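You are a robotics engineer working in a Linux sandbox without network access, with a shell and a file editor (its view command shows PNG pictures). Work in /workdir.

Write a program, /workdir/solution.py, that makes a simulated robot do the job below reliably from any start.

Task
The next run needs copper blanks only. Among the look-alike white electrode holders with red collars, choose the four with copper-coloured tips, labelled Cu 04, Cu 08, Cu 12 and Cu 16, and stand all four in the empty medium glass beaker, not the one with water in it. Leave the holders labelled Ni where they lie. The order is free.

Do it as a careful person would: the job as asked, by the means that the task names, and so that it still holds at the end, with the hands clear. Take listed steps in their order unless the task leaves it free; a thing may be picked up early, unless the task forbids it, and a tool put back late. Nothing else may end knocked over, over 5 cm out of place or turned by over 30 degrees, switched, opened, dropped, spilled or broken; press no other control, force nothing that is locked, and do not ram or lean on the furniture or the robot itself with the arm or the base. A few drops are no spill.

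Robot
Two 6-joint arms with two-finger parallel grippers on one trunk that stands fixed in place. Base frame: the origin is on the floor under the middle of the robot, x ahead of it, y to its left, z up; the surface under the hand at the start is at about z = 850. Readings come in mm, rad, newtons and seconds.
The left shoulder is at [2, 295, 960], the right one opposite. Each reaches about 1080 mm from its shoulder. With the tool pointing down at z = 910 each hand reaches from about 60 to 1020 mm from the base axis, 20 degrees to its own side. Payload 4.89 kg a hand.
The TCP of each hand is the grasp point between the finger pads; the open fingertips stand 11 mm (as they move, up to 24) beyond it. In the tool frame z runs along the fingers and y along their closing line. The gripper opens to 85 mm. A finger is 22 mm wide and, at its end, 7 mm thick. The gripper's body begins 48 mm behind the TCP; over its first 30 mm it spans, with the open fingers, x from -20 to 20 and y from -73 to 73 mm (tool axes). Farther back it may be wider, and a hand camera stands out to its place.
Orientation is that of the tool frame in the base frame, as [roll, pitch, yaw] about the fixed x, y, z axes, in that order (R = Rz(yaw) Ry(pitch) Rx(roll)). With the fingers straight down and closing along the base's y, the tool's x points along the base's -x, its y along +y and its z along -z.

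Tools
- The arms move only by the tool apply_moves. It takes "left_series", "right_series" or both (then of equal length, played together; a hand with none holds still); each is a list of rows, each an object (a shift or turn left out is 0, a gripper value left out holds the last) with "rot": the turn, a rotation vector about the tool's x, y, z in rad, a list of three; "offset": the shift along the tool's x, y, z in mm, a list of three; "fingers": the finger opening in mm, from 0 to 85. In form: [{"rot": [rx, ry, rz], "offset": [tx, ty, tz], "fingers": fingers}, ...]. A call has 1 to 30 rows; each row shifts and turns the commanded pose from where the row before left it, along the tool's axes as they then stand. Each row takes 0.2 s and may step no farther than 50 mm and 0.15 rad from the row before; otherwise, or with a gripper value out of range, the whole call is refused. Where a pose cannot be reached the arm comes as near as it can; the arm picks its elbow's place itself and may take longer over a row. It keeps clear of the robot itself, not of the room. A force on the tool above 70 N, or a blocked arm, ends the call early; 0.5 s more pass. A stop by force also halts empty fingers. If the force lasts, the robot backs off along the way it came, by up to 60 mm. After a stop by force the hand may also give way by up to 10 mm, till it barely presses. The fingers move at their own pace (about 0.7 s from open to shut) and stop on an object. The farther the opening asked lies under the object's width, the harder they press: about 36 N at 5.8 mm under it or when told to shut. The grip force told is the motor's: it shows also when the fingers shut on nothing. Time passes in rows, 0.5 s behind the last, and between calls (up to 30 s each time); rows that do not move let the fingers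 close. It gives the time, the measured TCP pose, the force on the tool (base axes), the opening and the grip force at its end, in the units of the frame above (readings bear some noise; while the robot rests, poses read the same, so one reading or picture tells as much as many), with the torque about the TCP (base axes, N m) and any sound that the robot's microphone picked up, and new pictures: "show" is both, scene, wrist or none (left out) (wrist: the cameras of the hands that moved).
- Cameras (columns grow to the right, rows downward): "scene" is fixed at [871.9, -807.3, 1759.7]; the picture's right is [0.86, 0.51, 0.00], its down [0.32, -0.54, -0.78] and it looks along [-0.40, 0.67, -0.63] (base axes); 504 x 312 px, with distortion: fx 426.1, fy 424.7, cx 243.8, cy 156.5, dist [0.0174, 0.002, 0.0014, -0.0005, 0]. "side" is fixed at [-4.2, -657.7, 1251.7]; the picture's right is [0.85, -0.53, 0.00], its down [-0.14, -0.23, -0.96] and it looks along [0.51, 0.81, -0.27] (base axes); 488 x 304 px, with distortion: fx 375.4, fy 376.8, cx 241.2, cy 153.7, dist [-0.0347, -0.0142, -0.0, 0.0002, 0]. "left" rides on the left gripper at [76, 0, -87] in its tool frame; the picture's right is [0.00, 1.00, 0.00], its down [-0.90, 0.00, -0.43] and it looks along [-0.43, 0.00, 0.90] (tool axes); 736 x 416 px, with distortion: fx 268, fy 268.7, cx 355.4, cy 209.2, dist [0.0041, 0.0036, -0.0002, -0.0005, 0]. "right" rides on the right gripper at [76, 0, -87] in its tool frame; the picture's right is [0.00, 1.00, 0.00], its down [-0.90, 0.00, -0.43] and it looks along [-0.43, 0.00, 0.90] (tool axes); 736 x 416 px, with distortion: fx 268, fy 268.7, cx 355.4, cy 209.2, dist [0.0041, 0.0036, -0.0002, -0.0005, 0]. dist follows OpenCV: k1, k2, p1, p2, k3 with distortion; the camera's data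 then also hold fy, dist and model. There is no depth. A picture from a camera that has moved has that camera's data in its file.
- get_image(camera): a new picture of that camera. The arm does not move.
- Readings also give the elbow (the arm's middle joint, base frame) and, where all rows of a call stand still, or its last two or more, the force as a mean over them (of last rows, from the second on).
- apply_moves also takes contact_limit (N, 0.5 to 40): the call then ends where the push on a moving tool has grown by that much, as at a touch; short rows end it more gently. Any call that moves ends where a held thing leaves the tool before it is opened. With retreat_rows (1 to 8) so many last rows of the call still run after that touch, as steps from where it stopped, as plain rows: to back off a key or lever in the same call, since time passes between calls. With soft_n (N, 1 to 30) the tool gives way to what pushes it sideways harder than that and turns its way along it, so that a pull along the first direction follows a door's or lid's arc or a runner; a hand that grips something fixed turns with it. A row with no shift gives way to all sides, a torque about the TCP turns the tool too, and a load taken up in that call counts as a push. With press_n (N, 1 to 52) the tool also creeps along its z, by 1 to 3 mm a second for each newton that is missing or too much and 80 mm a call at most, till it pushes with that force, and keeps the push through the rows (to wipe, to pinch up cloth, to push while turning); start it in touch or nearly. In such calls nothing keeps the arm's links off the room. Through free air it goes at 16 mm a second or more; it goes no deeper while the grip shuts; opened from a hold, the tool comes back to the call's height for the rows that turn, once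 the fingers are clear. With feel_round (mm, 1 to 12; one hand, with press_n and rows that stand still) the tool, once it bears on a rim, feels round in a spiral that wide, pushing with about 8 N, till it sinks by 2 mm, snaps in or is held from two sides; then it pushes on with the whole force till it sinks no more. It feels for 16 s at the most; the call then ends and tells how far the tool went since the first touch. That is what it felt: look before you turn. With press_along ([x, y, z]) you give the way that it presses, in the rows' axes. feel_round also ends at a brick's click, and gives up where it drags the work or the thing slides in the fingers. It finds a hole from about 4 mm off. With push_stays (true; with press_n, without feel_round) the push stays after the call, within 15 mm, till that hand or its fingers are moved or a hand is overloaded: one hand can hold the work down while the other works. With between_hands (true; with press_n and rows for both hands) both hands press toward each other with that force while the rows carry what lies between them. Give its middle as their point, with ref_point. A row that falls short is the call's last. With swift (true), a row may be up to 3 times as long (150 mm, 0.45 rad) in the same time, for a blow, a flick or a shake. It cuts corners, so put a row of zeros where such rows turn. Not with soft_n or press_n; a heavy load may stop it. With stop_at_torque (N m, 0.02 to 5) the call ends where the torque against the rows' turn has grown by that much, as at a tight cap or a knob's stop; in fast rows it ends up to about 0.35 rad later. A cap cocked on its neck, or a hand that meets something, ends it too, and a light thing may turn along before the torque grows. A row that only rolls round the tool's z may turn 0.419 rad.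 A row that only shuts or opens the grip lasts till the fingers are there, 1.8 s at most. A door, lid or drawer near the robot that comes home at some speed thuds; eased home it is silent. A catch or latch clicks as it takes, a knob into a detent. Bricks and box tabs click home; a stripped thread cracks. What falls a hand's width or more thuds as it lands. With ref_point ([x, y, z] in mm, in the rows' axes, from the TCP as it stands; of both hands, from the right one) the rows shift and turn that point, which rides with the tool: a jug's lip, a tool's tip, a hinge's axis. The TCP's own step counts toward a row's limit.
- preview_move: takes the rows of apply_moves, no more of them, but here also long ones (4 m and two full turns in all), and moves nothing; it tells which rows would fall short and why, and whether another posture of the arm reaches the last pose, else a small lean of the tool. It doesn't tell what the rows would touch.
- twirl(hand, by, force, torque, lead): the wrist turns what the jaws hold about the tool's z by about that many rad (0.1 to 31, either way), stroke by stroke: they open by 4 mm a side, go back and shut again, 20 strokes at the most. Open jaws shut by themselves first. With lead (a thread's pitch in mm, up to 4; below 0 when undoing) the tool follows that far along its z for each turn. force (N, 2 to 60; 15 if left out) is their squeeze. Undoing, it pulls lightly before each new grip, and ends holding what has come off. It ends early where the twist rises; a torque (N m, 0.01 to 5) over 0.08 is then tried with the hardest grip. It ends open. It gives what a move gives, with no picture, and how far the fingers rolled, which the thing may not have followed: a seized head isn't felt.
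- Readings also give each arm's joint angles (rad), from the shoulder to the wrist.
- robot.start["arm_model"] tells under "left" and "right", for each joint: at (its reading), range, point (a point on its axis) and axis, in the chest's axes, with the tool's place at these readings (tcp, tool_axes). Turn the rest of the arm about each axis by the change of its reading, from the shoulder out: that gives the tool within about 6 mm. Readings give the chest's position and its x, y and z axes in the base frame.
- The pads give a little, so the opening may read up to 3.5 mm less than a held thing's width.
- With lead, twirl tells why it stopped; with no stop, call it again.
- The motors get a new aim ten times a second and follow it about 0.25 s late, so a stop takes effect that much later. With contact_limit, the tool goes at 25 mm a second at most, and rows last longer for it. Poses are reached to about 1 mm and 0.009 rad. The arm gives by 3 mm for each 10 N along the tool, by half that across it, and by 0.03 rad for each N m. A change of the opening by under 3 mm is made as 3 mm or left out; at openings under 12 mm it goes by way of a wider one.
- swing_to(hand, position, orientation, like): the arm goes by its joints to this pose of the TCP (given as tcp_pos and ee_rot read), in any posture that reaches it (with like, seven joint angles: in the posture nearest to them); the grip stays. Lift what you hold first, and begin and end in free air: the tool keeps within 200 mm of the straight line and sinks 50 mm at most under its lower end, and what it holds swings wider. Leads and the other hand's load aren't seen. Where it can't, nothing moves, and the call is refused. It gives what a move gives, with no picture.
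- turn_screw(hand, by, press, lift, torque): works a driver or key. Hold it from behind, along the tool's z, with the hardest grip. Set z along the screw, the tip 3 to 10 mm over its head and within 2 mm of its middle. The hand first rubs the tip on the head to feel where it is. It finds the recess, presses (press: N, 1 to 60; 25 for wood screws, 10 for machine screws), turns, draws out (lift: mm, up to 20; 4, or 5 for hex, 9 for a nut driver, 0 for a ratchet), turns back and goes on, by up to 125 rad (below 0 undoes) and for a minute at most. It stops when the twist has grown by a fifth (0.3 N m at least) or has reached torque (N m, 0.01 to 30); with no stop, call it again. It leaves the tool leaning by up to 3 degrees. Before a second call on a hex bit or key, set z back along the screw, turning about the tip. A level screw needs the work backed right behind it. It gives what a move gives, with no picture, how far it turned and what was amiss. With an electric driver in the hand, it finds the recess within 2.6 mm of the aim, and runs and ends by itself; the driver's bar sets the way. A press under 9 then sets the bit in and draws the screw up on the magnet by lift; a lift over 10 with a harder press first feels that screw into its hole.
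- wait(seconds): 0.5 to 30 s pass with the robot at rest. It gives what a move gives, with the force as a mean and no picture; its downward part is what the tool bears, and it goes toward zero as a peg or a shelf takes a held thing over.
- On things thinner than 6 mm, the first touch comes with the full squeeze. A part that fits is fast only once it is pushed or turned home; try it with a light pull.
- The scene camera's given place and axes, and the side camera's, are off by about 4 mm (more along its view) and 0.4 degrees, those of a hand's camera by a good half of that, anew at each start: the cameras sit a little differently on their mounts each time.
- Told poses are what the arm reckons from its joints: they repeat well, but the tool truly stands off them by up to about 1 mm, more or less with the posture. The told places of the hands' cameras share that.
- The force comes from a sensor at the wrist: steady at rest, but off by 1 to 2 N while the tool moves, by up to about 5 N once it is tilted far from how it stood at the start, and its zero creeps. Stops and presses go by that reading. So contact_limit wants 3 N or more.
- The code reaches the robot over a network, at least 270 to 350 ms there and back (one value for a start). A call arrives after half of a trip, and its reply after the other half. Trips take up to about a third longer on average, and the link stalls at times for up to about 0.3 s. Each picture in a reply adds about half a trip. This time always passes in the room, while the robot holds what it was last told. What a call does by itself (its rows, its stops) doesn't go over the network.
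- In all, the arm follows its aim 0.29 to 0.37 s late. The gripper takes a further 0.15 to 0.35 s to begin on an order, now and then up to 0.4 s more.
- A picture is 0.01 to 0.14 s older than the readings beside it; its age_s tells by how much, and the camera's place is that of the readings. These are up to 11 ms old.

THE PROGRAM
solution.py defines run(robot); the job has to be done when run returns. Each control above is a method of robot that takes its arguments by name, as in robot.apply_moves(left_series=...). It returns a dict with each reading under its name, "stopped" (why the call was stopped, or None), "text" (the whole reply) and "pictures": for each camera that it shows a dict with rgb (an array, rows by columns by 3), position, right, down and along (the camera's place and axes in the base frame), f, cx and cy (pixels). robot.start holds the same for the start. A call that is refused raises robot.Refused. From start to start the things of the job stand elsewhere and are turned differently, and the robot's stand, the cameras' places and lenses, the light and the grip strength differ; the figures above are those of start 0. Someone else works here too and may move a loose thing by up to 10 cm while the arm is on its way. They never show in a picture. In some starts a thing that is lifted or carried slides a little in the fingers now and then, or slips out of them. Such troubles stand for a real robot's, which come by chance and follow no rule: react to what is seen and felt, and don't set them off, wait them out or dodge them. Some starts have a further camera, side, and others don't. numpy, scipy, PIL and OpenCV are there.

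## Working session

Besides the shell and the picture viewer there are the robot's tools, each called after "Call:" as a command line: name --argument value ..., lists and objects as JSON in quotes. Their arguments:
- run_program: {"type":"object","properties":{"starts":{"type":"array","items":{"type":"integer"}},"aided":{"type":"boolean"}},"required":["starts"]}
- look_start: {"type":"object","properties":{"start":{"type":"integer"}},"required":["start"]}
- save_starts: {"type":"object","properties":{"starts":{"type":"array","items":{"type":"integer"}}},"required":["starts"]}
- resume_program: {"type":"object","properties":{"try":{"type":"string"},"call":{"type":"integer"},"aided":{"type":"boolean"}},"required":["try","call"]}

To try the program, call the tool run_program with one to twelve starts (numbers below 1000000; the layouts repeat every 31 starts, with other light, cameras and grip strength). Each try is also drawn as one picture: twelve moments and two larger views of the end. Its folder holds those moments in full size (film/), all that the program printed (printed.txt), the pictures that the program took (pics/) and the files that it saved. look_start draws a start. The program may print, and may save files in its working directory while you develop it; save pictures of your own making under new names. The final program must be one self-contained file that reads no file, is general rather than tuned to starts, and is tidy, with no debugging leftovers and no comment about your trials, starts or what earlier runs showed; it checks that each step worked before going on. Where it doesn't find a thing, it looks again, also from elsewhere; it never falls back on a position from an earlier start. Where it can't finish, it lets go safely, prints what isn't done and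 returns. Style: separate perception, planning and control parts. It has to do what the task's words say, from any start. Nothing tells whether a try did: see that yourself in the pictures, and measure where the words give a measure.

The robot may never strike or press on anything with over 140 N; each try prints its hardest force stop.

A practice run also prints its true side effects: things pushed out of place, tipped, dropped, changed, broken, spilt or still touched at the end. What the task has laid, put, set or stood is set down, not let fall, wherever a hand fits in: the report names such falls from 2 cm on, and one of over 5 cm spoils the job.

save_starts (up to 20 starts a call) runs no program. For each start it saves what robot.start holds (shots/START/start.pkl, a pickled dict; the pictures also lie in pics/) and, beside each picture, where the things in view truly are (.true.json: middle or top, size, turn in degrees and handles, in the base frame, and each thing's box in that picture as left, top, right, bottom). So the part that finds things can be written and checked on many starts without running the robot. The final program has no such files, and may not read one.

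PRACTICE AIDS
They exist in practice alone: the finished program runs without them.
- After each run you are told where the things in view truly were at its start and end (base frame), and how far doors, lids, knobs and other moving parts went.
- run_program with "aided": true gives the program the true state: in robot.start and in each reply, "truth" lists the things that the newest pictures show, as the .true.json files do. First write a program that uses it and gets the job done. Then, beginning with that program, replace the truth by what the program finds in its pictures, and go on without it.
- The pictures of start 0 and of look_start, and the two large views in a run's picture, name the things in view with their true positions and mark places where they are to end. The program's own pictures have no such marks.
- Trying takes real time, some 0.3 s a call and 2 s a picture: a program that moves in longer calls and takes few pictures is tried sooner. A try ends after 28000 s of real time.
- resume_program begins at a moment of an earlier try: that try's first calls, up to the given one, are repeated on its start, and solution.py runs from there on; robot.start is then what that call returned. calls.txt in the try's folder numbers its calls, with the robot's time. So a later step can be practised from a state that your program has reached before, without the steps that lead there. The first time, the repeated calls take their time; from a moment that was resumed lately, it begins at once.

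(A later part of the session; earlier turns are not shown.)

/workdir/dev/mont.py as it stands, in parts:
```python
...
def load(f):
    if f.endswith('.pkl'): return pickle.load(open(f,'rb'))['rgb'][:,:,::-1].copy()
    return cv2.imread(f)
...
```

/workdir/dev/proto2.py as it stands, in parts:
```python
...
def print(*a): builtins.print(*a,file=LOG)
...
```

```bash
cd /workdir; mkdir -p src; cat > src/a_head.py <<'E'
"""Stand the four copper electrode holders in the empty beaker.

One hand picks a holder up by its body and offers it to the other, which takes it by the collar,
end on, and lowers it tip first into a free part of the beaker.
Lengths are in mm and places are in the base frame, unless a name or comment says otherwise.
"""
from dataclasses import dataclass, field

import cv2
import numpy as np
from scipy.optimize import least_squares
from scipy.spatial.transform import Rotation

# ------------------------------------------------------------------------------------------------
# Shapes of the robot and of the things
# ------------------------------------------------------------------------------------------------

TABLE_Z = 850.0
WANTED = 4
UP = np.array([0.0, 0.0, 1.0])
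AHEAD = np.array([1.0, 0.0, 0.0])
DOWN = np.diag([-1.0, 1.0, -1.0])            # tool axes with the fingers straight down
SIDE = {"left": 1.0, "right": -1.0}

CAMERA_AT = np.array([76.0, 0.0, -87.0])     # in the tool frame
FINGER_REACH = 24.5                          # TCP to the ends of nearly shut fingers
FINGER_WIDTH, FINGER_THICKNESS = 22.0, 7.5

# Stations along a holder, counted from its middle toward the tip.
PIN_END, COLLAR_TOP, COLLAR, COLLAR_END = -59.0, -40.0, -34.0, -28.0
RING, BODY_END, TIP_END = -13.3, 45.0, 59.0
COLLAR_RADIUS, BODY_RADIUS = 7.5, 5.0

RIM_Z, RIM_RADIUS = TABLE_Z + 95.0, 35.0
FLOOR_Z, BORE_RADIUS = TABLE_Z + 3.5, 32.0


def unit(v):
    v = np.asarray(v, float)
    return v / np.maximum(np.linalg.norm(v, axis=-1, keepdims=True), 1e-9)


def flat(v):
    """The level part of a vector."""
    return np.asarray(v, float) * [1.0, 1.0, 0.0]


def at_height(point, z):
    return np.array([point[0], point[1], z], float)


def level_distance(a, b):
    return float(np.hypot(a[0] - b[0], a[1] - b[1]))


def direction(yaw, pitch=0.0):
    """Unit vector(s) with this heading and this rise over the level."""
    yaw, pitch = np.broadcast_arrays(yaw, pitch)
    return np.stack([np.cos(yaw) * np.cos(pitch), np.sin(yaw) * np.cos(pitch), np.sin(pitch)], -1)


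def turn(axis, degrees):
    return Rotation.from_rotvec(unit(axis) * np.radians(degrees)).as_matrix()


def frame(z, x_hint):
    """Tool axes with this z, and with x as near to the hint as it can be."""
    z = unit(z)
    x = unit(x_hint - z * np.dot(x_hint, z))
    return np.column_stack([x, np.cross(z, x), z])


E
cat > src/b_view.py <<'E'
# ------------------------------------------------------------------------------------------------
# Perception: pictures
# ------------------------------------------------------------------------------------------------

class View:
    """A hand camera's picture. `mount` corrects the camera's told pose: a shift and a turn."""

    def __init__(self, picture, mount=np.zeros(6)):
        self.picture = picture
        told = np.column_stack([picture["right"], picture["down"], picture["along"]])
        self.origin = np.asarray(picture["position"], float) + told @ mount[:3]
        self.axes = told @ Rotation.from_rotvec(mount[3:]).as_matrix()
        self.focal = np.array([picture["f"], picture.get("fy", picture["f"])], float)
        self.centre = np.array([picture["cx"], picture["cy"]], float)
        self.dist = np.asarray(picture.get("dist", np.zeros(5)), float)
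        self.size = np.array(picture["rgb"].shape[1::-1])

    @cached_property
    def rgb(self):
        """The colours, balanced so that the grey things which fill most of the view are grey."""
        rgb = self.picture["rgb"].astype(np.float32)
        low, high = rgb.min(2), rgb.max(2)
        grey = rgb[(low > 0.6 * high) & (low > 40) & (high < 245)]
        if len(grey) < 500:
            return rgb
        return rgb / np.median(grey / grey.mean(1, keepdims=True), axis=0)

    @cached_property
    def grey(self):
        return self.rgb.mean(2)

    @cached_property
    def paint(self):
        """For each pixel, from 0 to 1: how red it is, and how white."""
        r, g, b = cv2.split(self.rgb)
        red = np.clip(((r - g - 1.5 * np.maximum(g - b, 0)) / (r + 30.0) - 0.08) / 0.3, 0, 1)
        low = np.minimum(np.minimum(r, g), b)
        return cv2.merge([red, np.clip(low / 200.0, 0, 1.25) * (1 - red)])

    def project(self, points):
        local = (np.asarray(points) - self.origin) @ self.axes
        depth = np.maximum(local[..., 2], 1e-3)
        x, y = np.clip(local[..., 0] / depth, -3, 3), np.clip(local[..., 1] / depth, -3, 3)
        k1, k2, p1, p2, k3 = self.dist
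        r2 = np.minimum(x * x + y * y, 3.0)
        gain = 1 + r2 * (k1 + r2 * (k2 + r2 * k3))
        bent = np.stack([x * gain + 2 * p1 * x * y + p2 * (r2 + 2 * x * x),
                         y * gain + 2 * p2 * x * y + p1 * (r2 + 2 * y * y)], -1)
        return self.centre + self.focal * bent

    def rays(self, pixels):
        lens = np.array([[self.focal[0], 0, self.centre[0]], [0, self.focal[1], self.centre[1]],
                         [0, 0, 1]])
        xy = cv2.undistortPoints(np.asarray(pixels, float).reshape(-1, 1, 2), lens, self.dist)
        return unit(np.column_stack([xy[:, 0], np.ones(len(xy))]) @ self.axes.T)

    def on_level(self, pixels, z):
        rays = self.rays(pixels)
        return self.origin + rays * ((z - self.origin[2]) / np.minimum(rays[:, 2:], -1e-3))

    def sees(self, points):
        """Whether points are in the picture and clear of the hand's own fingers."""
        pixels = self.project(points)
        inside = np.all((pixels > 3) & (pixels < self.size - 4), axis=-1)
        x, y = np.moveaxis((pixels - self.centre) / self.focal, -1, 0)
        gap = self.picture["opening"] / 280.0 - 0.02
        hidden = (y > 0.06 + 0.55 * np.maximum(np.abs(x) - gap - 0.22, 0)) & \
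                 ((np.abs(x) > gap) | (y > 0.6))
        return inside & ~hidden

    def sample(self, image, points):
        """What an image of this view holds where these points show."""
        pixels = self.project(points).astype(np.float32)
        count = pixels.size // 2
        table = np.resize(pixels, (count // 1024 + 1, 1024, 2))
        values = cv2.remap(image, table, None, cv2.INTER_LINEAR, borderMode=cv2.BORDER_REPLICATE)
        return values.reshape(-1, *image.shape[2:])[:count].reshape(pixels.shape[:-1]
                                                                    + image.shape[2:])


def level_grid(middle, half, step, z):
    """A square of points on a level; the first index runs along x and the second along y."""
    steps = np.arange(-half, half + step / 2, step)
    x, y = np.meshgrid(middle[0] + steps, middle[1] + steps, indexing="ij")
    return np.stack([x, y, np.full_like(x, z)], -1)


def blur(image, sigma):
    return cv2.GaussianBlur(image, (0, 0), sigma)


def peaks(image, floor, spacing):
    """Indices of the local maxima above the floor, best first."""
    top = cv2.dilate(image, np.ones((2 * spacing + 1, 2 * spacing + 1), np.uint8))
    found = np.argwhere((image >= top) & (image > floor))
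    return found[np.argsort(-image[tuple(found.T)])]


def table_marks(view, middle):
    """Pixels of the small dark marks on the table (its holes) around a place."""
    grid = level_grid(middle, 150.0, 0.5, TABLE_Z)
    shade = np.log(view.sample(view.grey, grid) + 10)
    ground = cv2.resize(cv2.medianBlur(shade[::6, ::6].copy(), 5), shade.shape)
    dark = blur(np.clip(ground - shade, 0, 0.35), 3.5)
    spots = grid[tuple(peaks(dark, 0.08, 16).T)]
    return view.project(spots[view.sees(spots)])


def fit_mount(pictures, middle):
    """The correction of a camera's pose with which the table looks the same from all sides."""
    marks = [table_marks(View(picture), middle) for picture in pictures]
    usable = [(picture, m) for picture, m in zip(pictures, marks) if len(m) >= 10]
    spread = np.array([2.5, 2.5, 2.5, 0.005, 0.005, 0.005])

    def places(mount):
        return [View(picture, mount).on_level(m, TABLE_Z)[:, :2] for picture, m in usable]

    def misfit(scaled, pairs):
        spots = places(scaled * spread)
        return np.concatenate([(spots[i][a] - spots[j][b]).ravel() for i, j, a, b in pairs]
                              + [scaled])

    scaled = np.zeros(6)
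    for gate, reach in ((11.0, 1), (5.0, 2), (3.0, len(usable))):
        spots, pairs = places(scaled * spread), []
        for i, j in combinations(range(len(usable)), 2):
            if j - i <= reach:
                gaps = np.linalg.norm(spots[i][:, None] - spots[j], axis=2)
                near = np.flatnonzero(gaps.min(1) < gate)
                pairs.append((i, j, near, gaps.argmin(1)[near]))
        if sum(len(pair[2]) for pair in pairs) < 40:
            return None
        scaled = least_squares(misfit, scaled, args=(pairs,), loss="soft_l1", f_scale=0.7).x
    return scaled * spread


E
sed -i 's/^from dataclasses import dataclass, field/from dataclasses import dataclass, field\nfrom functools import cached_property\nfrom itertools import combinations/' src/a_head.py
cat > dev/build.sh <<'E'
#!/bin/bash
cd /workdir; cat src/[a-y]_*.py > dev/sol.py
E
chmod +x dev/build.sh; dev/build.sh
cat > dev/util.py <<'E'
import pickle,glob,numpy as np,cv2,time,sys
np.set_printoptions(suppress=True,precision=2,linewidth=200)
from sol import *
def L(f):
    P=pickle.load(open(f,'rb'))
    if 'opening' not in P: P['opening']=P['read'].get(P['cam']+'_grip_width',85)
    P['file']=f
    return P
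def pics(d,pat='*'): return [L(f) for f in sorted(glob.glob(f'{d}/p_*_{pat}.pkl'))]
E
cat > dev/t_cal.py <<'E'
from util import *
M={}
for s in range(1,9):
    d=f'runs/004_start{s}'; C=pics(d,'cal')
    for h,sg in (('left',1),('right',-1)):
        P=[p for p in C if p['cam']==h]; t=time.time()
        m=fit_mount([P[2],P[0],P[1],P[4],P[3]],(430,200*sg)); m2=fit_mount([P[2],P[1],P[3]],(430,200*sg)); M[d,h]=m
        print(s,h,m[:3],np.degrees(m[3:]),'|',m2[:3],np.degrees(m2[3:]),[len(table_marks(View(p),(430,200*sg))) for p in P],round(time.time()-t,1))
pickle.dump(M,open('dev/mounts.pkl','wb'))
E
python3 dev/t_cal.py; grep -h -E "^(left|right) ->" runs/004_start1/log.txt | sed -n 3,14p | cut -c1-170
```

```text
1 left [-0.23 -0.01 82.12] [-0.02  0.13 -0.39] | [ 0.19  0.33 36.88] [ 0.05  0.05 -0.  ] [120, 132, 129, 132, 133] 1.1
1 right [  0.42   0.59 189.94] [ 0.19 -0.06  0.53] | [  1.     1.27 106.88] [ 0.2  -0.09 -0.09] [121, 131, 132, 127, 128] 1.0
2 left [ -0.08   0.15 298.98] [-0.09 -0.    0.01] | [ -0.01   0.13 297.9 ] [-0.    0.01  0.  ] [116, 129, 126, 126, 131] 1.1
2 right [  0.22  -0.02 295.12] [-0.   -0.06  0.02] | [  0.3    0.08 298.68] [-0.03  0.   -0.  ] [124, 125, 131, 128, 128] 1.0
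3 left [  1.59  -0.08 232.49] [ 0.02 -1.08  0.78] | [  0.09  -0.39 295.6 ] [ 0.01  0.01 -0.  ] [123, 134, 124, 129, 134] 1.1
3 right [  0.76   0.78 164.29] [-0.08  0.12 -0.25] | [  0.04  -0.05 295.34] [0.1  0.06 0.01] [124, 128, 128, 122, 140] 1.0
4 left [  0.07  -0.19 295.74] [ 0.    0.   -0.01] | [  0.11  -0.25 297.66] [-0. -0. -0.] [126, 130, 134, 127, 131] 1.0
4 right [  0.38  -0.26 192.33] [ 0.09 -0.13  0.12] | [  0.25  -0.3  139.06] [0.1  0.01 0.  ] [120, 128, 121, 125, 133] 1.0
5 left [ 1.79 -0.56 55.16] [ 0.05 -0.14  0.05] | [  1.07  -0.46 152.28] [ 0.08 -0.08  0.03] [127, 130, 122, 123, 129] 0.9
5 right [ -0.27  -0.16 141.18] [ 0.06  0.04 -0.66] | [ 0.35 -0.17 76.64] [ 0.02 -0.17 -0.04] [117, 128, 127, 124, 131] 0.9
6 left [ -0.71   1.32 144.73] [-0.11  0.33 -0.57] | [ -0.53   0.68 293.46] [ 0.08 -0.01 -0.  ] [122, 129, 128, 121, 129] 1.0
6 right [  0.77   0.41 147.43] [-0.02  0.06  0.06] | [ 1.97  0.32 22.52] [-0.05 -0.03  0.03] [123, 129, 130, 123, 133] 1.0
7 left [  1.72  -1.18 112.16] [ 0.04 -0.21 -0.01] | [ -0.08  -0.55 277.16] [ 0.04 -0.09 -0.02] [127, 132, 131, 126, 128] 1.0
7 right [ 0.71  1.56 72.97] [ 0.08 -0.01 -0.68] | [  0.2    0.42 256.66] [ 0.08 -0.16 -0.07] [118, 129, 129, 121, 137] 0.9
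8 left [  0.33   0.05 275.8 ] [-0.02 -0.03 -0.23] | [  0.55   0.63 135.73] [ 0.02 -0.17 -0.13] [124, 129, 128, 125, 130] 1.1
8 right [  0.44   0.18 285.64] [ 0.01 -0.07 -0.01] | [ 0.7   0.44 27.62] [-0.25 -0.24 -0.01] [118, 130, 127, 128, 131] 1.0
left -> [ 461.1  200.  1038.8] err [-0.4  0.4  0.8] 0.23 t 6.3 F [0.7, 0.3, 0.7] w 85.3 q [0.164, 0.14, 0.0, 1.637, 1.339, 1.501, 0.145]
left -> [ 388.8  200.  1036.8] err [-0.9  1.1  0.9] 0.23 t 8.5 F [0.3, -0.1, 0.5] w 85.3 q [0.232, -0.229, 0.0, 2.026, 1.733, 1.555, 0.229]
left -> [ 430.   158.8 1036.8] err [ 0.2 -0.2 -0.3] 0.38 t 13.2 F [-0.5, -0.1, 0.2] w 85.3 q [0.278, -0.126, 0.0, 1.969, 1.857, 1.506, 1.845]
left -> [ 430.   241.2 1036.8] err [ 0.2  0.2 -0. ] 0.35 t 19.3 F [-0.1, -0.8, 0.3] w 85.3 q [0.154, -0.197, 0.0, 2.018, 1.808, 1.63, -1.419]
left -> [ 398.2  297.1 1011.8] err [ 0.3 -0.7 -0.1] 0.2 t 23.1 F [1.0, -1.4, -0.4] w 85.3 q [-0.374, -0.307, 0.0, 2.175, 1.536, 1.124, -0.48]
left -> [ 380.  300. 1100.] err [0.1 0.2 0.3] 0.23 t 25.3 F [0.9, 0.0, -0.7] w 85.3 q [-0.047, -0.433, 0.0, 2.012, 1.581, 1.567, -0.049]
right -> [ 461.1 -200.  1038.8] err [-0.1  0.4 -0.3] 0.23 t 27.2 F [-0.9, -1.0, 0.2] w 85.3 q [0.166, 0.141, 0.0, 1.637, 1.34, 1.501, 0.148]
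right -> [ 388.8 -200.  1036.8] err [ 0.2 -0.3 -0.4] 0.22 t 29.2 F [0.1, 0.0, 0.2] w 85.3 q [0.232, -0.229, 0.0, 2.032, 1.742, 1.553, 0.232]
right -> [ 430.  -241.2 1036.8] err [ 0.1 -0.5 -0.1] 0.12 t 33.1 F [0.0, 0.7, 0.3] w 85.3 q [0.157, -0.197, 0.0, 2.019, 1.81, 1.635, -1.414]
right -> [ 430.  -158.8 1036.8] err [ 0.2  0.3 -0.5] 0.46 t 39.1 F [-0.3, -0.2, 0.1] w 85.3 q [0.283, -0.124, 0.0, 1.965, 1.857, 1.513, 1.859]
right -> [ 398.2 -297.1 1011.8] err [-0.3  0.6  0.2] 0.24 t 43.0 F [-1.2, -2.4, 1.7] w 85.3 q [-0.375, -0.312, 0.0, 2.178, 1.538, 1.122, -0.482]
right -> [ 380. -300. 1100.] err [-0.1  0.2  0.2] 0.15 t 45.2 F [-0.4, -0.8, -0.2] w 85.3 q [-0.045, -0.433, 0.0, 2.012, 1.581, 1.569, -0.045]
```

```bash
cd /workdir; cat > dev/t_marks.py <<'E'
from util import *
C=pics('runs/004_start1','cal')[:5]
ims=[]
for p in [C[0],C[2],C[4]]:
    v=View(p); im=p['rgb'][:,:,::-1].copy(); im=cv2.resize(im,None,fx=2,fy=2,interpolation=cv2.INTER_CUBIC)
    for u in table_marks(v,(430,200)): cv2.circle(im,tuple(np.round((u+.5)*2-.5).astype(int)),1,(0,255,0),-1)
    ims.append(im[200:640,470:950])
cv2.imwrite('view/a.png',np.hstack(ims))
for p in C:
    v=View(p); X=v.on_level(table_marks(v,(430,200)),850)[:,:2]
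    z=np.exp(2j*np.pi*X/25).mean(0); print(np.angle(z)*25/2/np.pi,abs(z))
E
python3 dev/t_marks.py
```

```text
[11.83 10.51] [0.88 0.89]
[11.69 10.67] [0.89 0.87]
[12.36 10.92] [0.9  0.86]
[11.44 11.34] [0.84 0.86]
[11.84 11.09] [0.9  0.89]
```

View /workdir/view/a.png

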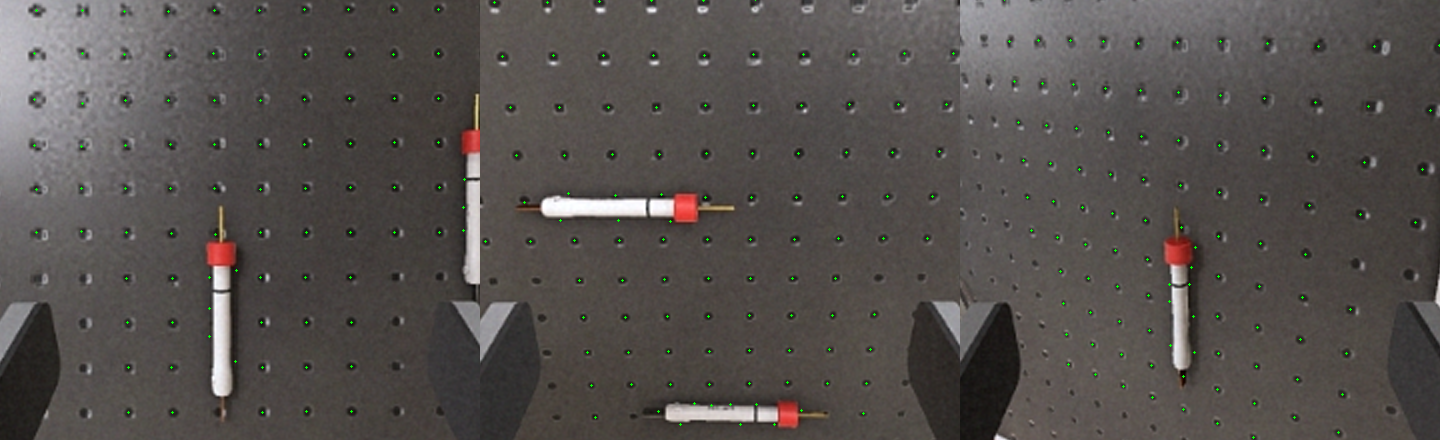

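```bash
cd /workdir; python3 - <<'E'
s=open('src/b_view.py').read()
i=s.index('def fit_mount')
s=s[:i]+'''def fit_mount(pictures, middle):
    """The correction of a camera's pose with which the table looks the same from all sides."""
    marks = [table_marks(View(picture), middle) for picture in pictures]
    usable = [i for i, found in enumerate(marks) if len(found) >= 10]
    spread = np.array([2.5, 2.5, 3.5, 0.005, 0.005, 0.005])

    def placed(scaled):
        views = [View(picture, scaled * spread) for picture in pictures]
        return views, {i: views[i].on_level(marks[i], TABLE_Z) for i in usable}

    def misfit(scaled, pairs):
        views, spots = placed(scaled)
        errors = np.concatenate([views[j].project(spots[i][a]) - marks[j][b]
                                 for i, j, a, b in pairs]).ravel()
        return np.concatenate([0.5 * errors / (1 + errors ** 2) ** 0.25, scaled])

    scaled = np.zeros(6)
    for gate, reach in ((11.0, 1), (5.0, 2), (3.0, len(pictures))):
        spots, pairs = placed(scaled)[1], []
        for i, j in combinations(usable, 2):
            if j - i <= reach:
                gaps = np.linalg.norm(spots[i][:, None] - spots[j], axis=2)
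                near = np.flatnonzero(gaps.min(1) < gate)
                pairs.append((i, j, near, gaps.argmin(1)[near]))
        if sum(len(pair[2]) for pair in pairs) < 40:
            return None
        scaled = least_squares(misfit, scaled, args=(pairs,)).x
    return scaled * spread if np.abs(scaled).max() < 5 else None


'''
open('src/b_view.py','w').write(s)
E
dev/build.sh; python3 dev/t_cal.py
cat > dev/t_b0.py <<'E'
from util import *
M=pickle.load(open('dev/mounts.pkl','rb'))
rows=[]
for s in (1,2,4,7):
    d=f'runs/004_start{s}'; row=[]
    for p in pics(d,'above')[:1]+pics(d,'after')[:2]+pics(d,'cal')[5:6]+pics(d,'pre')[:1]:
        v=View(p,M[d,p['cam']]); t=[t for t in p['truth'] if t['name']=='medium beaker'][0]
        g=level_grid(t['centre'],50,1/3,945); im=np.clip(v.sample(v.rgb,g)*1.5,0,255).astype(np.uint8)[:,:,::-1].copy()
        for r in (30,35,40):
            for a in range(0,360,45): cv2.circle(im,(int(150+3*r*np.cos(np.radians(a))),int(150+3*r*np.sin(np.radians(a)))),1,(0,255,0),-1)
        row.append(im)
    rows.append(np.hstack(row))
cv2.imwrite('view/a.png',np.vstack(rows))
print([t for p in pics('runs/004_start4','cal') for t in p['truth'] if t['name']=='rinse beaker'][:1])
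E
python3 dev/t_b0.py; grep -h AFTER runs/004_start[2457]/log.txt | sed 's/\.0//g' | awk 'NR%4==3'
```

```text
1 left [-0.39  0.16 -0.41] [ 0.01  0.15 -0.05] | [ 0.07  0.19 -0.19] [0.02 0.07 0.02] [120, 132, 129, 132, 133] 1.1
1 right [ 0.79  1.91 -1.63] [0.16 0.06 0.1 ] | [ 1.21  1.75 -0.56] [ 0.14 -0.02 -0.05] [121, 131, 132, 127, 128] 1.0
2 left [ 1.09 -0.45 -0.45] [ 0.15 -0.23  0.1 ] | [ 0.62 -0.71  0.06] [ 0.11 -0.14 -0.07] [116, 129, 126, 126, 131] 1.0
2 right [ 0.99  0.98 -0.46] [ 0.08 -0.19 -0.02] | [0.71 1.09 0.07] [ 0.09 -0.12 -0.07] [124, 125, 131, 128, 128] 1.0
3 left [2.67 1.49 1.71] [ 0.12 -0.15  0.18] | [1.95 1.37 0.05] [ 0.1  -0.04 -0.05] [123, 134, 124, 129, 134] 1.1
3 right [ 1.35  1.5  -1.43] [-0.2   0.15 -0.22] | [ 2.17  1.81 -0.2 ] [-0.14 -0.02 -0.06] [124, 128, 128, 122, 140] 1.0
4 left [ 3.32  0.78 -0.04] [-0.14 -0.08 -0.03] | [2.95 0.63 0.11] [-0.15  0.   -0.08] [126, 130, 134, 127, 131] 1.1
4 right [-0.4  -0.37 -0.78] [0.09 0.1  0.  ] | [-0.04 -0.27 -0.33] [0.12 0.05 0.02] [120, 128, 121, 125, 133] 1.0
5 left [ 1.52 -0.76  0.21] [ 0.03 -0.01 -0.03] | [ 1.61 -0.64  0.27] [ 0.06 -0.01 -0.03] [127, 130, 122, 123, 129] 1.0
5 right [-0.63 -0.62 -1.81] [-0.06  0.01 -0.34] | [-0.07 -0.31 -0.73] [-0.01 -0.1  -0.03] [117, 128, 127, 124, 131] 1.0
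6 left [ 0.39  2.05 -0.67] [-0.14  0.01  0.01] | [0.47 2.07 0.02] [-0.15 -0.   -0.  ] [122, 129, 128, 121, 129] 1.0
6 right [ 1.77  0.28 -0.47] [-0.05  0.    0.08] | [ 1.75  0.42 -0.61] [-0.02  0.03 -0.02] [123, 129, 130, 123, 133] 1.0
7 left [ 1.79 -1.36  1.12] [ 0.1  -0.01 -0.03] | [ 1.65 -1.38 -0.35] [ 0.09  0.03 -0.04] [127, 132, 131, 126, 128] 1.1
7 right [ 1.31  1.85 -0.33] [ 0.05 -0.09 -0.33] | [ 1.44  2.04 -0.23] [ 0.08 -0.12 -0.09] [118, 129, 129, 121, 137] 1.0
8 left [ 0.3   1.07 -0.75] [-0.03 -0.11 -0.  ] | [ 0.3   0.99 -0.49] [-0.04 -0.1  -0.07] [124, 129, 128, 125, 130] 1.1
8 right [-0.01  0.21 -1.25] [-0.28 -0.13 -0.02] | [ 0.19  0.78 -0.59] [-0.19 -0.14 -0.05] [118, 130, 127, 128, 131] 1.0
[{'name': 'rinse beaker', 'centre': [702.0, 500.0, 895.0], 'size': [67.0, 65.0, 84.0], 'yaw': -108.0, 'tilt': 0, 'foot_top_z': [853.0, 937.0]}]
AFTER [('e', [595, -42, 911], 16), ('m', [579, -42, 898], 0), ('e', [563, -43, 911], 14)]
AFTER [('e', [518, -93, 912], 12), ('m', [501, -98, 898], 0), ('e', [483, -99, 912], 11), ('e', [501, -99, 913], 1)]
AFTER [('e', [568, 184, 912], 12), ('m', [550, 182, 898], 0), ('e', [533, 188, 912], 12), ('e', [550, 182, 913], 0)]
AFTER [('e', [563, -143, 912], 12), ('m', [547, -135, 898], 0), ('e', [530, -128, 912], 12), ('e', [547, -135, 913], 1)]
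```

View /workdir/view/a.png

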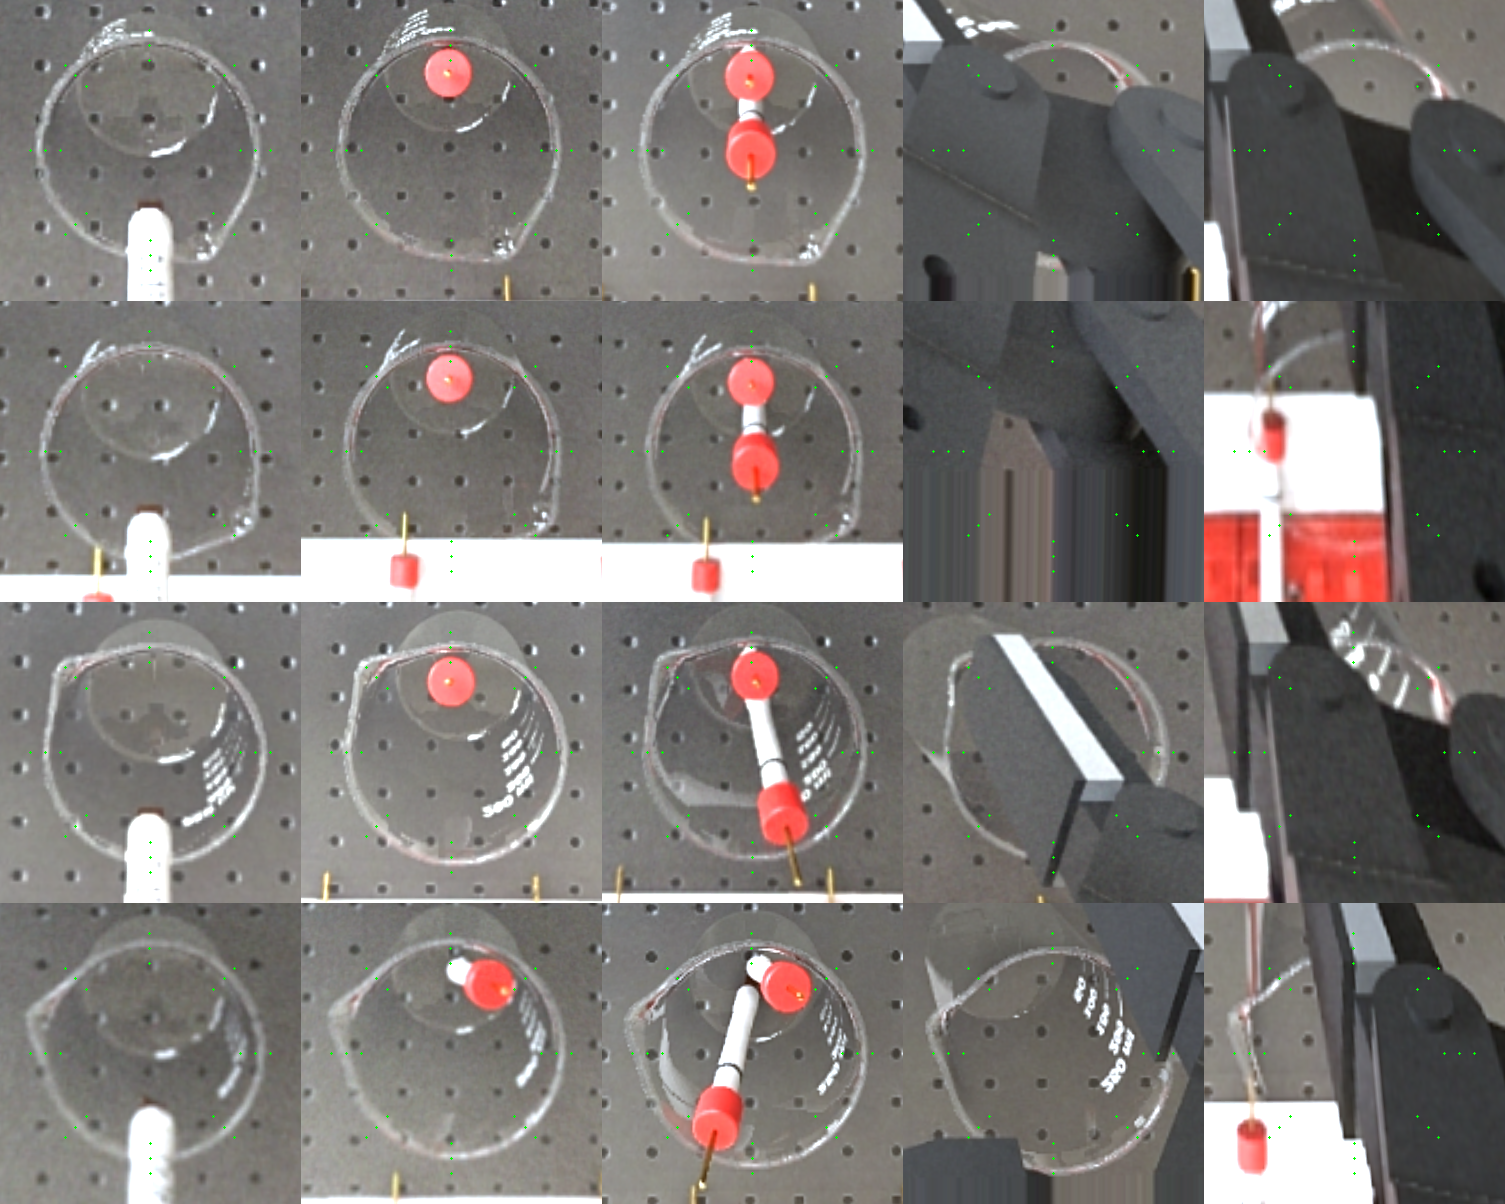

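```bash
cd /workdir; sed -i 's/^RIM_Z, RIM_RADIUS = .*/RIM_Z, RIM_RADIUS = TABLE_Z + 95.0, 35.7/; s/^FLOOR_Z, BORE_RADIUS = .*/FLOOR_Z, BORE_RADIUS = TABLE_Z + 3.5, 32.5/' src/a_head.py
cat > src/c_holders.py <<'E'
# ------------------------------------------------------------------------------------------------
# Perception: holders
# ------------------------------------------------------------------------------------------------

@dataclass(eq=False)
class Holder:
    middle: np.ndarray
    axis: np.ndarray                # from the collar toward the tip

    def at(self, station):
        return self.middle + np.multiply.outer(station, self.axis)

    def apart(self, other):
        """The larger of the distances between the two collars and between the two tips."""
        ends = [COLLAR, BODY_END]
        return float(np.linalg.norm(self.at(ends) - other.at(ends), axis=1).max())


def facing_points(view, middles, axes, pattern):
    """Points on holders. A pattern's rows are (station, to the side, toward the camera)."""
    side = unit(np.cross(axes, view.origin - middles))
    basis = np.stack([axes, side, np.cross(side, axes)], -2)
    return middles[..., None, :] + np.asarray(pattern, float) @ basis


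def paint_on(view, middles, axes, pattern):
    """Redness and whiteness at a pattern's points."""
    values = view.sample(view.paint, facing_points(view, middles, axes, pattern))
    return values[..., 0], values[..., 1]


def rough_likeness(view, middles, axes):
    """From 0 to 1: a red collar on a long white body, at least one of them standing out."""
    def look(pattern):
        return paint_on(view, middles, axes, pattern)

    collar = look([(COLLAR, side, 0) for side in (-3, 0, 3)])[0].mean(-1)
    body = look([(station, 0, 0) for station in (-21, -6, 4, 14, 24, 34)])[1]
    bare_collar = 1 - look([(COLLAR, -13, 0), (COLLAR, 13, 0), (COLLAR - 15, 0, 0)])[0].max(-1)
    flanks = look([(station, side, 0) for side in (-8.5, 8.5) for station in (14, 24, 34)])[1]
    flank = np.maximum(flanks[..., :3].mean(-1), flanks[..., 3:].mean(-1))
    bare_body = np.clip((body[..., 3:].mean(-1) - flank) / 0.5, 0, 1)
    white = np.clip((0.5 * (body.min(-1) + body.mean(-1)) - 0.35) / 0.4, 0, 1)
    return collar * white * (0.7 * bare_body + 0.3 * bare_collar)


def outline_contrasts(view, middles, axes, reach):
    """How sharply the collar's edges, the body's edges and the black ring show at these poses."""
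    def step(channel, edges):
        edges = np.array(edges, float)
        inner, outer = (facing_points(view, middles, axes, edges[:, :3] + way * edges[:, 3:])
                        for way in (-reach, reach))
        return (view.sample(view.paint, inner) - view.sample(view.paint, outer))[..., channel]

    def around(radius):
        return [(radius * np.sin(a), radius * np.cos(a)) for a in (-0.7, 0.0, 0.7)]

    sides = step(0, [(s, w * COLLAR_RADIUS, 0, 0, w, 0) for s in (-38, -34, -30) for w in (-1, 1)])
    lower = step(0, [(COLLAR_END, y, z, 1, 0, 0) for y, z in around(COLLAR_RADIUS)])
    upper = np.maximum(*(step(0, [(COLLAR_TOP, y, way * z, -1, 0, 0)
                                  for y, z in around(COLLAR_RADIUS)[::2]]).mean(-1)
                         * (way * np.sum((view.origin - middles - COLLAR_TOP * axes) * axes, -1) > 0)
                         for way in (-1, 1)))
    collar = 0.5 * sides.mean(-1) + 0.25 * (lower.mean(-1) + upper)
    flanks = step(1, [(s, w * (BODY_RADIUS + 0.5 * (s > 28)), 0, 0, w, 0)
                      for s in (-21, -6, 6, 20, 25, 31, 36, 41) for w in (-1, 1)])
    body = 0.85 * flanks.mean(-1) + 0.15 * step(1, [(BODY_END, y, 0, 1, 0, 0)
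                                                    for y in (-3, 3)]).mean(-1)
    before, on, after = (paint_on(view, middles, axes, [(RING + shift, y, z) for y, z in
                                                        around(BODY_RADIUS)])[1].mean(-1)
                         for shift in (-reach - 1.5, 0.0, reach + 1.5))
    return np.stack([collar, body, np.maximum(np.minimum(before, after) - on, 0)], -1)


def search(score, spread, rounds=12, count=300):
    """The parameters near zero that score best; score(batch, progress from 0 to 1)."""
    random = np.random.default_rng(0)
    spread = np.asarray(spread, float)
    mean, cover = np.zeros(len(spread)), np.eye(len(spread))
    for progress in np.linspace(0, 1, rounds):
        batch = random.multivariate_normal(mean, cover, count)
        best = batch[np.argsort(-score(batch * spread, progress))[:count // 8]]
        mean, cover = best.mean(0), 0.8 * np.cov(best.T) + 0.2 * cover
    return mean * spread


def fit_holder(views, guess, shift=(4.0, 4.0, 5.0), swing=(0.1, 0.15), across=None):
    """The pose near the guess that fits the views best, and its three contrasts.

    `shift` is the doubt along the holder, `across` it and normal to both; `swing` is the doubt
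    about its direction toward the last two.
    """
    across = unit(np.cross(UP, guess.axis)) if across is None else across
    basis = np.array([guess.axis, across, np.cross(guess.axis, across)])
    spread = np.array([*shift, *swing])

    def poses(batch):
        return guess.middle + batch[..., :3] @ basis, unit(guess.axis + batch[..., 3:] @ basis[1:])

    def contrasts(batch, reach):
        return np.mean([outline_contrasts(view, *poses(batch), reach) for view in views], axis=0)

    def score(batch, progress):
        return contrasts(batch, max(3.5 - 4 * progress, 0.9)) @ [1.0, 1.5, 0.7] \
            - 0.004 * ((batch / spread) ** 2).sum(-1)

    best = search(score, spread)
    return Holder(*poses(best)), contrasts(best, 2.0)


def is_holder(contrasts):
    collar, body, ring = contrasts
    return ring > 0.08 and collar > 0.15 and collar + body > 0.6


def sightings(view):
    """Rough poses of what may be lying holders in one view, each with its likeness."""
    red, white = cv2.split(view.paint)
    near_white = cv2.dilate(white, np.ones((25, 25), np.uint8)) > 0.55
    pixels = np.argwhere((cv2.erode(red, np.ones((3, 3), np.uint8)) > 0.6) & near_white)[:, ::-1]
    if len(pixels) == 0:
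        return []
    collars = view.on_level(pixels, TABLE_Z + 8.0)
    collars = collars[np.unique(np.round(collars / 4.0), axis=0, return_index=True)[1]]
    collars = collars[view.sees(collars) & (np.linalg.norm(collars - view.origin, axis=1) < 620)]
    yaws = np.radians(np.arange(0, 360, 5))
    beside = view.sample(view.paint, collars[:, None] + 13.0 * direction(yaws))[..., 1]
    which, heading = np.nonzero(beside > 0.5)
    if len(which) == 0:
        return []
    axes = np.concatenate([direction(yaws[heading], pitch) for pitch in (-0.03, 0.3)])
    collars = np.tile(collars[which], (2, 1))
    likeness = rough_likeness(view, collars - COLLAR * axes, axes)
    found = []
    while likeness.max() > 0.28 and len(found) < 24:
        i = likeness.argmax()
        found.append((likeness[i], Holder(collars[i] - COLLAR * axes[i], axes[i])))
        likeness[np.linalg.norm(collars - collars[i], axis=1) < 14] = 0
    return found


def showing(views, holder):
    """The views that show the whole of a holder, nearest first."""
    clear = [view for view in views if view.sees(holder.at([COLLAR_TOP, 0, BODY_END])).all()]
    return sorted(clear, key=lambda view: np.linalg.norm(view.origin - holder.middle))


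def find_holders(views):
    """All lying holders that the views show."""
    guesses = sorted((s for view in views for s in sightings(view)), key=lambda s: -s[0])
    tried, found = [], []
    for _, guess in guesses:
        clear = showing(views, guess)[:4]
        if not clear or any(guess.apart(other) < 12 for other in tried + found):
            continue
        tried.append(guess)
        holder, contrasts = fit_holder(clear, guess, shift=(5.0, 4.0, 7.0))
        if is_holder(contrasts) and all(holder.apart(other) > 10 for other in found):
            found.append(holder)
    return found


E
cat > src/e_beaker.py <<'E'
# ------------------------------------------------------------------------------------------------
# Perception: the beaker and what stands in it
# ------------------------------------------------------------------------------------------------

@dataclass(eq=False)
class Beaker:
    middle: np.ndarray              # of the rim
    holders: list = field(default_factory=list)


def rim_likeness(views, middles, radius=RIM_RADIUS, count=48):
    """The share of a level circle along which the views show a thin bright line."""
    spokes = direction(np.linspace(0, 2 * np.pi, count, endpoint=False))
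    circle = middles[..., None, :] + np.multiply.outer(radius, spokes)
    total = seen = 0.0
    for view in views:
        inner, on, outer = (view.sample(view.shade, circle + step * spokes) for step in (-3, 0, 3))
        clear = view.sees(circle) & (np.maximum(inner, outer) < np.log(190.0))
        line = np.tanh((on - 0.5 * (inner + outer) - 0.4 * np.abs(inner - outer)) / 0.1)
        total = total + (np.maximum(line, -0.15) * clear).sum(-1)
        seen = seen + clear.sum(-1)
    return total / np.maximum(seen, 0.6 * count * min(len(views), 2))


def rim_candidates(views, middle, half):
    """Places within a square at which a rim of the beaker's size may be, best first."""
    step, total, seen = 1.5, 0.0, 0.0
    grid = level_grid(middle, half + RIM_RADIUS, step, RIM_Z)
    spokes = direction(np.linspace(0, 2 * np.pi, 32, endpoint=False))

    def shifted(image, by):
        matrix = np.array([[1, 0, -by[1] / step], [0, 1, -by[0] / step]])
        return cv2.warpAffine(image, matrix, image.shape[::-1])

    for view in views:
        shade = blur(view.sample(view.shade, grid), 0.5)
        clear = (view.sees(grid) & (np.linalg.norm(grid - view.origin, axis=-1) < 520)
                 & (shade < np.log(190.0))).astype(np.float32)
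        for spoke in spokes[:16]:
            inner, outer = shifted(shade, -4 * spoke), shifted(shade, 4 * spoke)
            line = np.clip((shade - 0.5 * (inner + outer) - 0.4 * np.abs(inner - outer)) / 0.1,
                           -0.15, 1) * clear
            for way in (-RIM_RADIUS, RIM_RADIUS):
                total, seen = total + shifted(line, way * spoke), seen + shifted(clear, way * spoke)
    likeness = (total / np.maximum(seen, 0.6 * len(spokes) * min(len(views), 2))).astype(np.float32)
    return list(grid[tuple(peaks(likeness, 0.1, 20)[:4].T)])


def fit_rim(views, guess):
    """The middle of the rim near the guess, and its likeness."""
    def middles(batch):
        return at_height(guess, RIM_Z) + batch @ np.eye(3)[:2]

    best = search(lambda batch, _: rim_likeness(views, middles(batch)), [2.0, 2.0], 5, 80)
    return middles(best), float(rim_likeness(views, middles(best)))


def find_rims(views, middle, half):
    """Rims of the medium beaker's width and height in a square: (middle, likeness), best first."""
    rims = [fit_rim(views, guess) for guess in rim_candidates(views, middle, half)]
    return sorted(rims, key=lambda rim: -rim[1])


def standing_holders(views, rim):
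    """The holders in the beaker: red discs at the rim's height, and white lines to its floor."""
    grid = level_grid(rim, 42.0, 1.0, RIM_Z)
    reds = [np.where(view.sees(grid), view.sample(view.paint, grid)[..., 0], np.nan)
            for view in views]
    red = np.nan_to_num(np.fmin.reduce(reds)).astype(np.float32)
    disc = cv2.getStructuringElement(cv2.MORPH_ELLIPSE, (15, 15)).astype(np.float32)
    inside = np.linalg.norm(grid - rim, axis=-1) < BORE_RADIUS - 3
    tips = level_grid(rim, 30.0, 2.0, FLOOR_Z).reshape(-1, 3)
    tips = tips[np.linalg.norm(flat(tips - rim), axis=1) < BORE_RADIUS - 2]
    holders = []
    while True:
        cover = blur(cv2.filter2D(red, -1, disc / disc.sum()), 1.0) * inside
        if cover.max() < 0.5:
            return holders
        collar = grid[np.unravel_index(cover.argmax(), cover.shape)]
        red[np.linalg.norm(grid - collar, axis=-1) < COLLAR_RADIUS + 1] = 0
        axes = unit(tips - collar)
        lines = collar + axes[:, None] * np.arange(12.0, 78.0, 4.0)[:, None]
        fit = sum(np.minimum(view.sample(view.paint, lines) @ [0.6, 1.0], 0.8).mean(1)
                  for view in views)
        axis = unit(np.exp((fit - fit.max()) / 0.02) @ axes)
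        holders.append(Holder(collar - COLLAR * axis, axis))


E
python3 - <<'E'
s=open('/workdir/src/b_view.py').read()
s=s.replace('''    def grey(self):
        return self.rgb.mean(2)
''','''    def shade(self):
        """The logarithm of the brightness."""
        return np.log(self.rgb.mean(2) + 10)
''').replace("np.log(view.sample(view.grey, grid) + 10)","view.sample(view.shade, grid)")
open('/workdir/src/b_view.py','w').write(s)
E
dev/build.sh
cat > dev/t_det.py <<'E'
from util import *
import json,sol
def truth_holders(T):
    return [t for t in T if t['name']=='electrode holder']
for s in range(20):
    d=pickle.load(open(f'shots/{s}/start.pkl','rb'))
    T=[t for f in glob.glob(f'shots/{s}/pics/*.true.json') for t in json.load(open(f))['things']]
    V=[View({**d['pictures'][h],'opening':85}) for h in ('left','right')]
    t0=time.time(); R=find_rims(V,(500,0),450); t1=time.time()
    b=[t for t in T if t['name']=='medium beaker'][0]['centre']
    H=find_holders(V); t2=time.time()
    o=min([np.array(t['centre']) for t in truth_holders(T) if t['centre'][2]<860],key=lambda h:h[1])-np.array([371,-130,856.])
    C=np.array([(371,-130,856),(431,190,856),(371,330,856),(660,100,870),(660,-8,870),(660,-116,870)])+o
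    e=[min(np.linalg.norm(h.middle-c) for h in H) for c in C]
    print(s,[(np.round(r[0][:2]-b[:2]).astype(int).tolist(),round(r[1],2)) for r in R[:2]],np.round(e,1),[np.round(h.middle-o).astype(int).tolist() for h in H if np.linalg.norm(h.middle-C,axis=1).min()>15 and (h.middle-o)[0]<800],len(H),round(t1-t0,1),round(t2-t1,1))
E
python3 dev/t_det.py
```

```text
0 [([-1, -1], 0.32), ([-28, -491], 0.18)] [ 9.9 19.  24.7 16.2  8.7  9.4] [[368, 319, 878], [425, 185, 874], [668, 98, 856]] 6 0.5 1.5
1 [([-1, -2], 0.58), ([-32, -411], 0.2)] [  2.8   2.2   2.5 105.6  15.3  13.8] [[667, -5, 857]] 5 0.4 0.7
2 [([1, -3], 0.41), ([-43, -181], 0.31)] [  5.6   6.5   4.8  17.4 106.    8. ] [[670, 97, 856]] 5 0.4 1.4
3 [([-3, -1], 0.37), ([-69, -509], 0.27)] [288.3   7.5 152.5  11.8 110.1   6.2] [] 6 0.4 1.9
4 [([-1, -1], 0.6), ([86, -305], 0.25)] [  7.1   1.6   3.8  16.8 103.6   7. ] [[667, 94, 855], [665, 103, 854]] 9 0.4 1.8
5 [([3, -3], 0.54), ([-33, -575], 0.24)] [  5.    5.7   6.6  16.  104.6  20.9] [[668, 96, 857], [671, -115, 852]] 5 0.4 1.3
6 [([-2, -4], 0.42), ([-13, -313], 0.13)] [  5.1   4.8   7.7 216.6 108.9  11.7] [] 4 0.4 0.6
7 [([0, -1], 0.41), ([-63, -310], 0.17)] [  3.1   5.6   4.   16.2 105.6  11.4] [[670, 96, 858]] 5 0.4 0.8
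8 [([-1, 1], 0.49), ([-3, -249], 0.3)] [287.9   2.8 150.8   5.7 107.2   9.1] [] 9 0.4 1.5
9 [([4, -4], 0.39), ([-19, -201], 0.29)] [295.7   6.7 153.5   8.9 108.1   8.4] [[668, -123, 858], [669, 105, 858]] 5 0.4 2.0
10 [([0, -3], 0.58), ([4, -278], 0.25)] [  9.3   3.5   5.5   9.4 109.4   3.6] [] 5 0.4 0.8
11 [([1, -1], 0.44), ([-10, -362], 0.27)] [289.8   4.9 155.4   6.8 110.8   3.3] [] 5 0.4 1.9
12 [([-3, 0], 0.68), ([16, -265], 0.14)] [  3.5   3.2   6.8   3.5 104.9   9.1] [[663, -121, 853], [667, 95, 853]] 8 0.4 1.5
13 [([0, -6], 0.42), ([-33, -349], 0.29)] [290.2   5.4 151.4   6.9  14.4   6.5] [] 4 0.4 1.7
14 [([0, -3], 0.59), ([3, -266], 0.23)] [  1.6   4.5 154.6  22.1 109.9   2.4] [[668, 108, 851]] 8 0.4 1.6
15 [([0, -6], 0.35), ([2, -386], 0.11)] [  5.8   8.8   8.8  21.9 105.4 212.3] [[675, 95, 855]] 4 0.4 0.2
16 [([-2, -1], 0.43), ([93, -298], 0.21)] [  4.7   5.8   8.9  19.3 104.8  17.1] [[670, 101, 853], [667, -112, 855]] 5 0.4 1.2
17 [([-1, 0], 0.55), ([191, -280], 0.26)] [4.3 2.8 5.5 9.3 7.2 7. ] [[662, -123, 857]] 9 0.4 1.5
18 [([-4, -1], 0.42), ([-42, -445], 0.15)] [  6.2   4.2   8.   20.5 106.9  11.6] [[673, 100, 855]] 5 0.4 1.7
19 [([0, -1], 0.66), ([-20, -264], 0.18)] [  6.    3.1   6.9   2.4 103.7   5.3] [[669, 94, 856]] 7 0.4 0.9
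```

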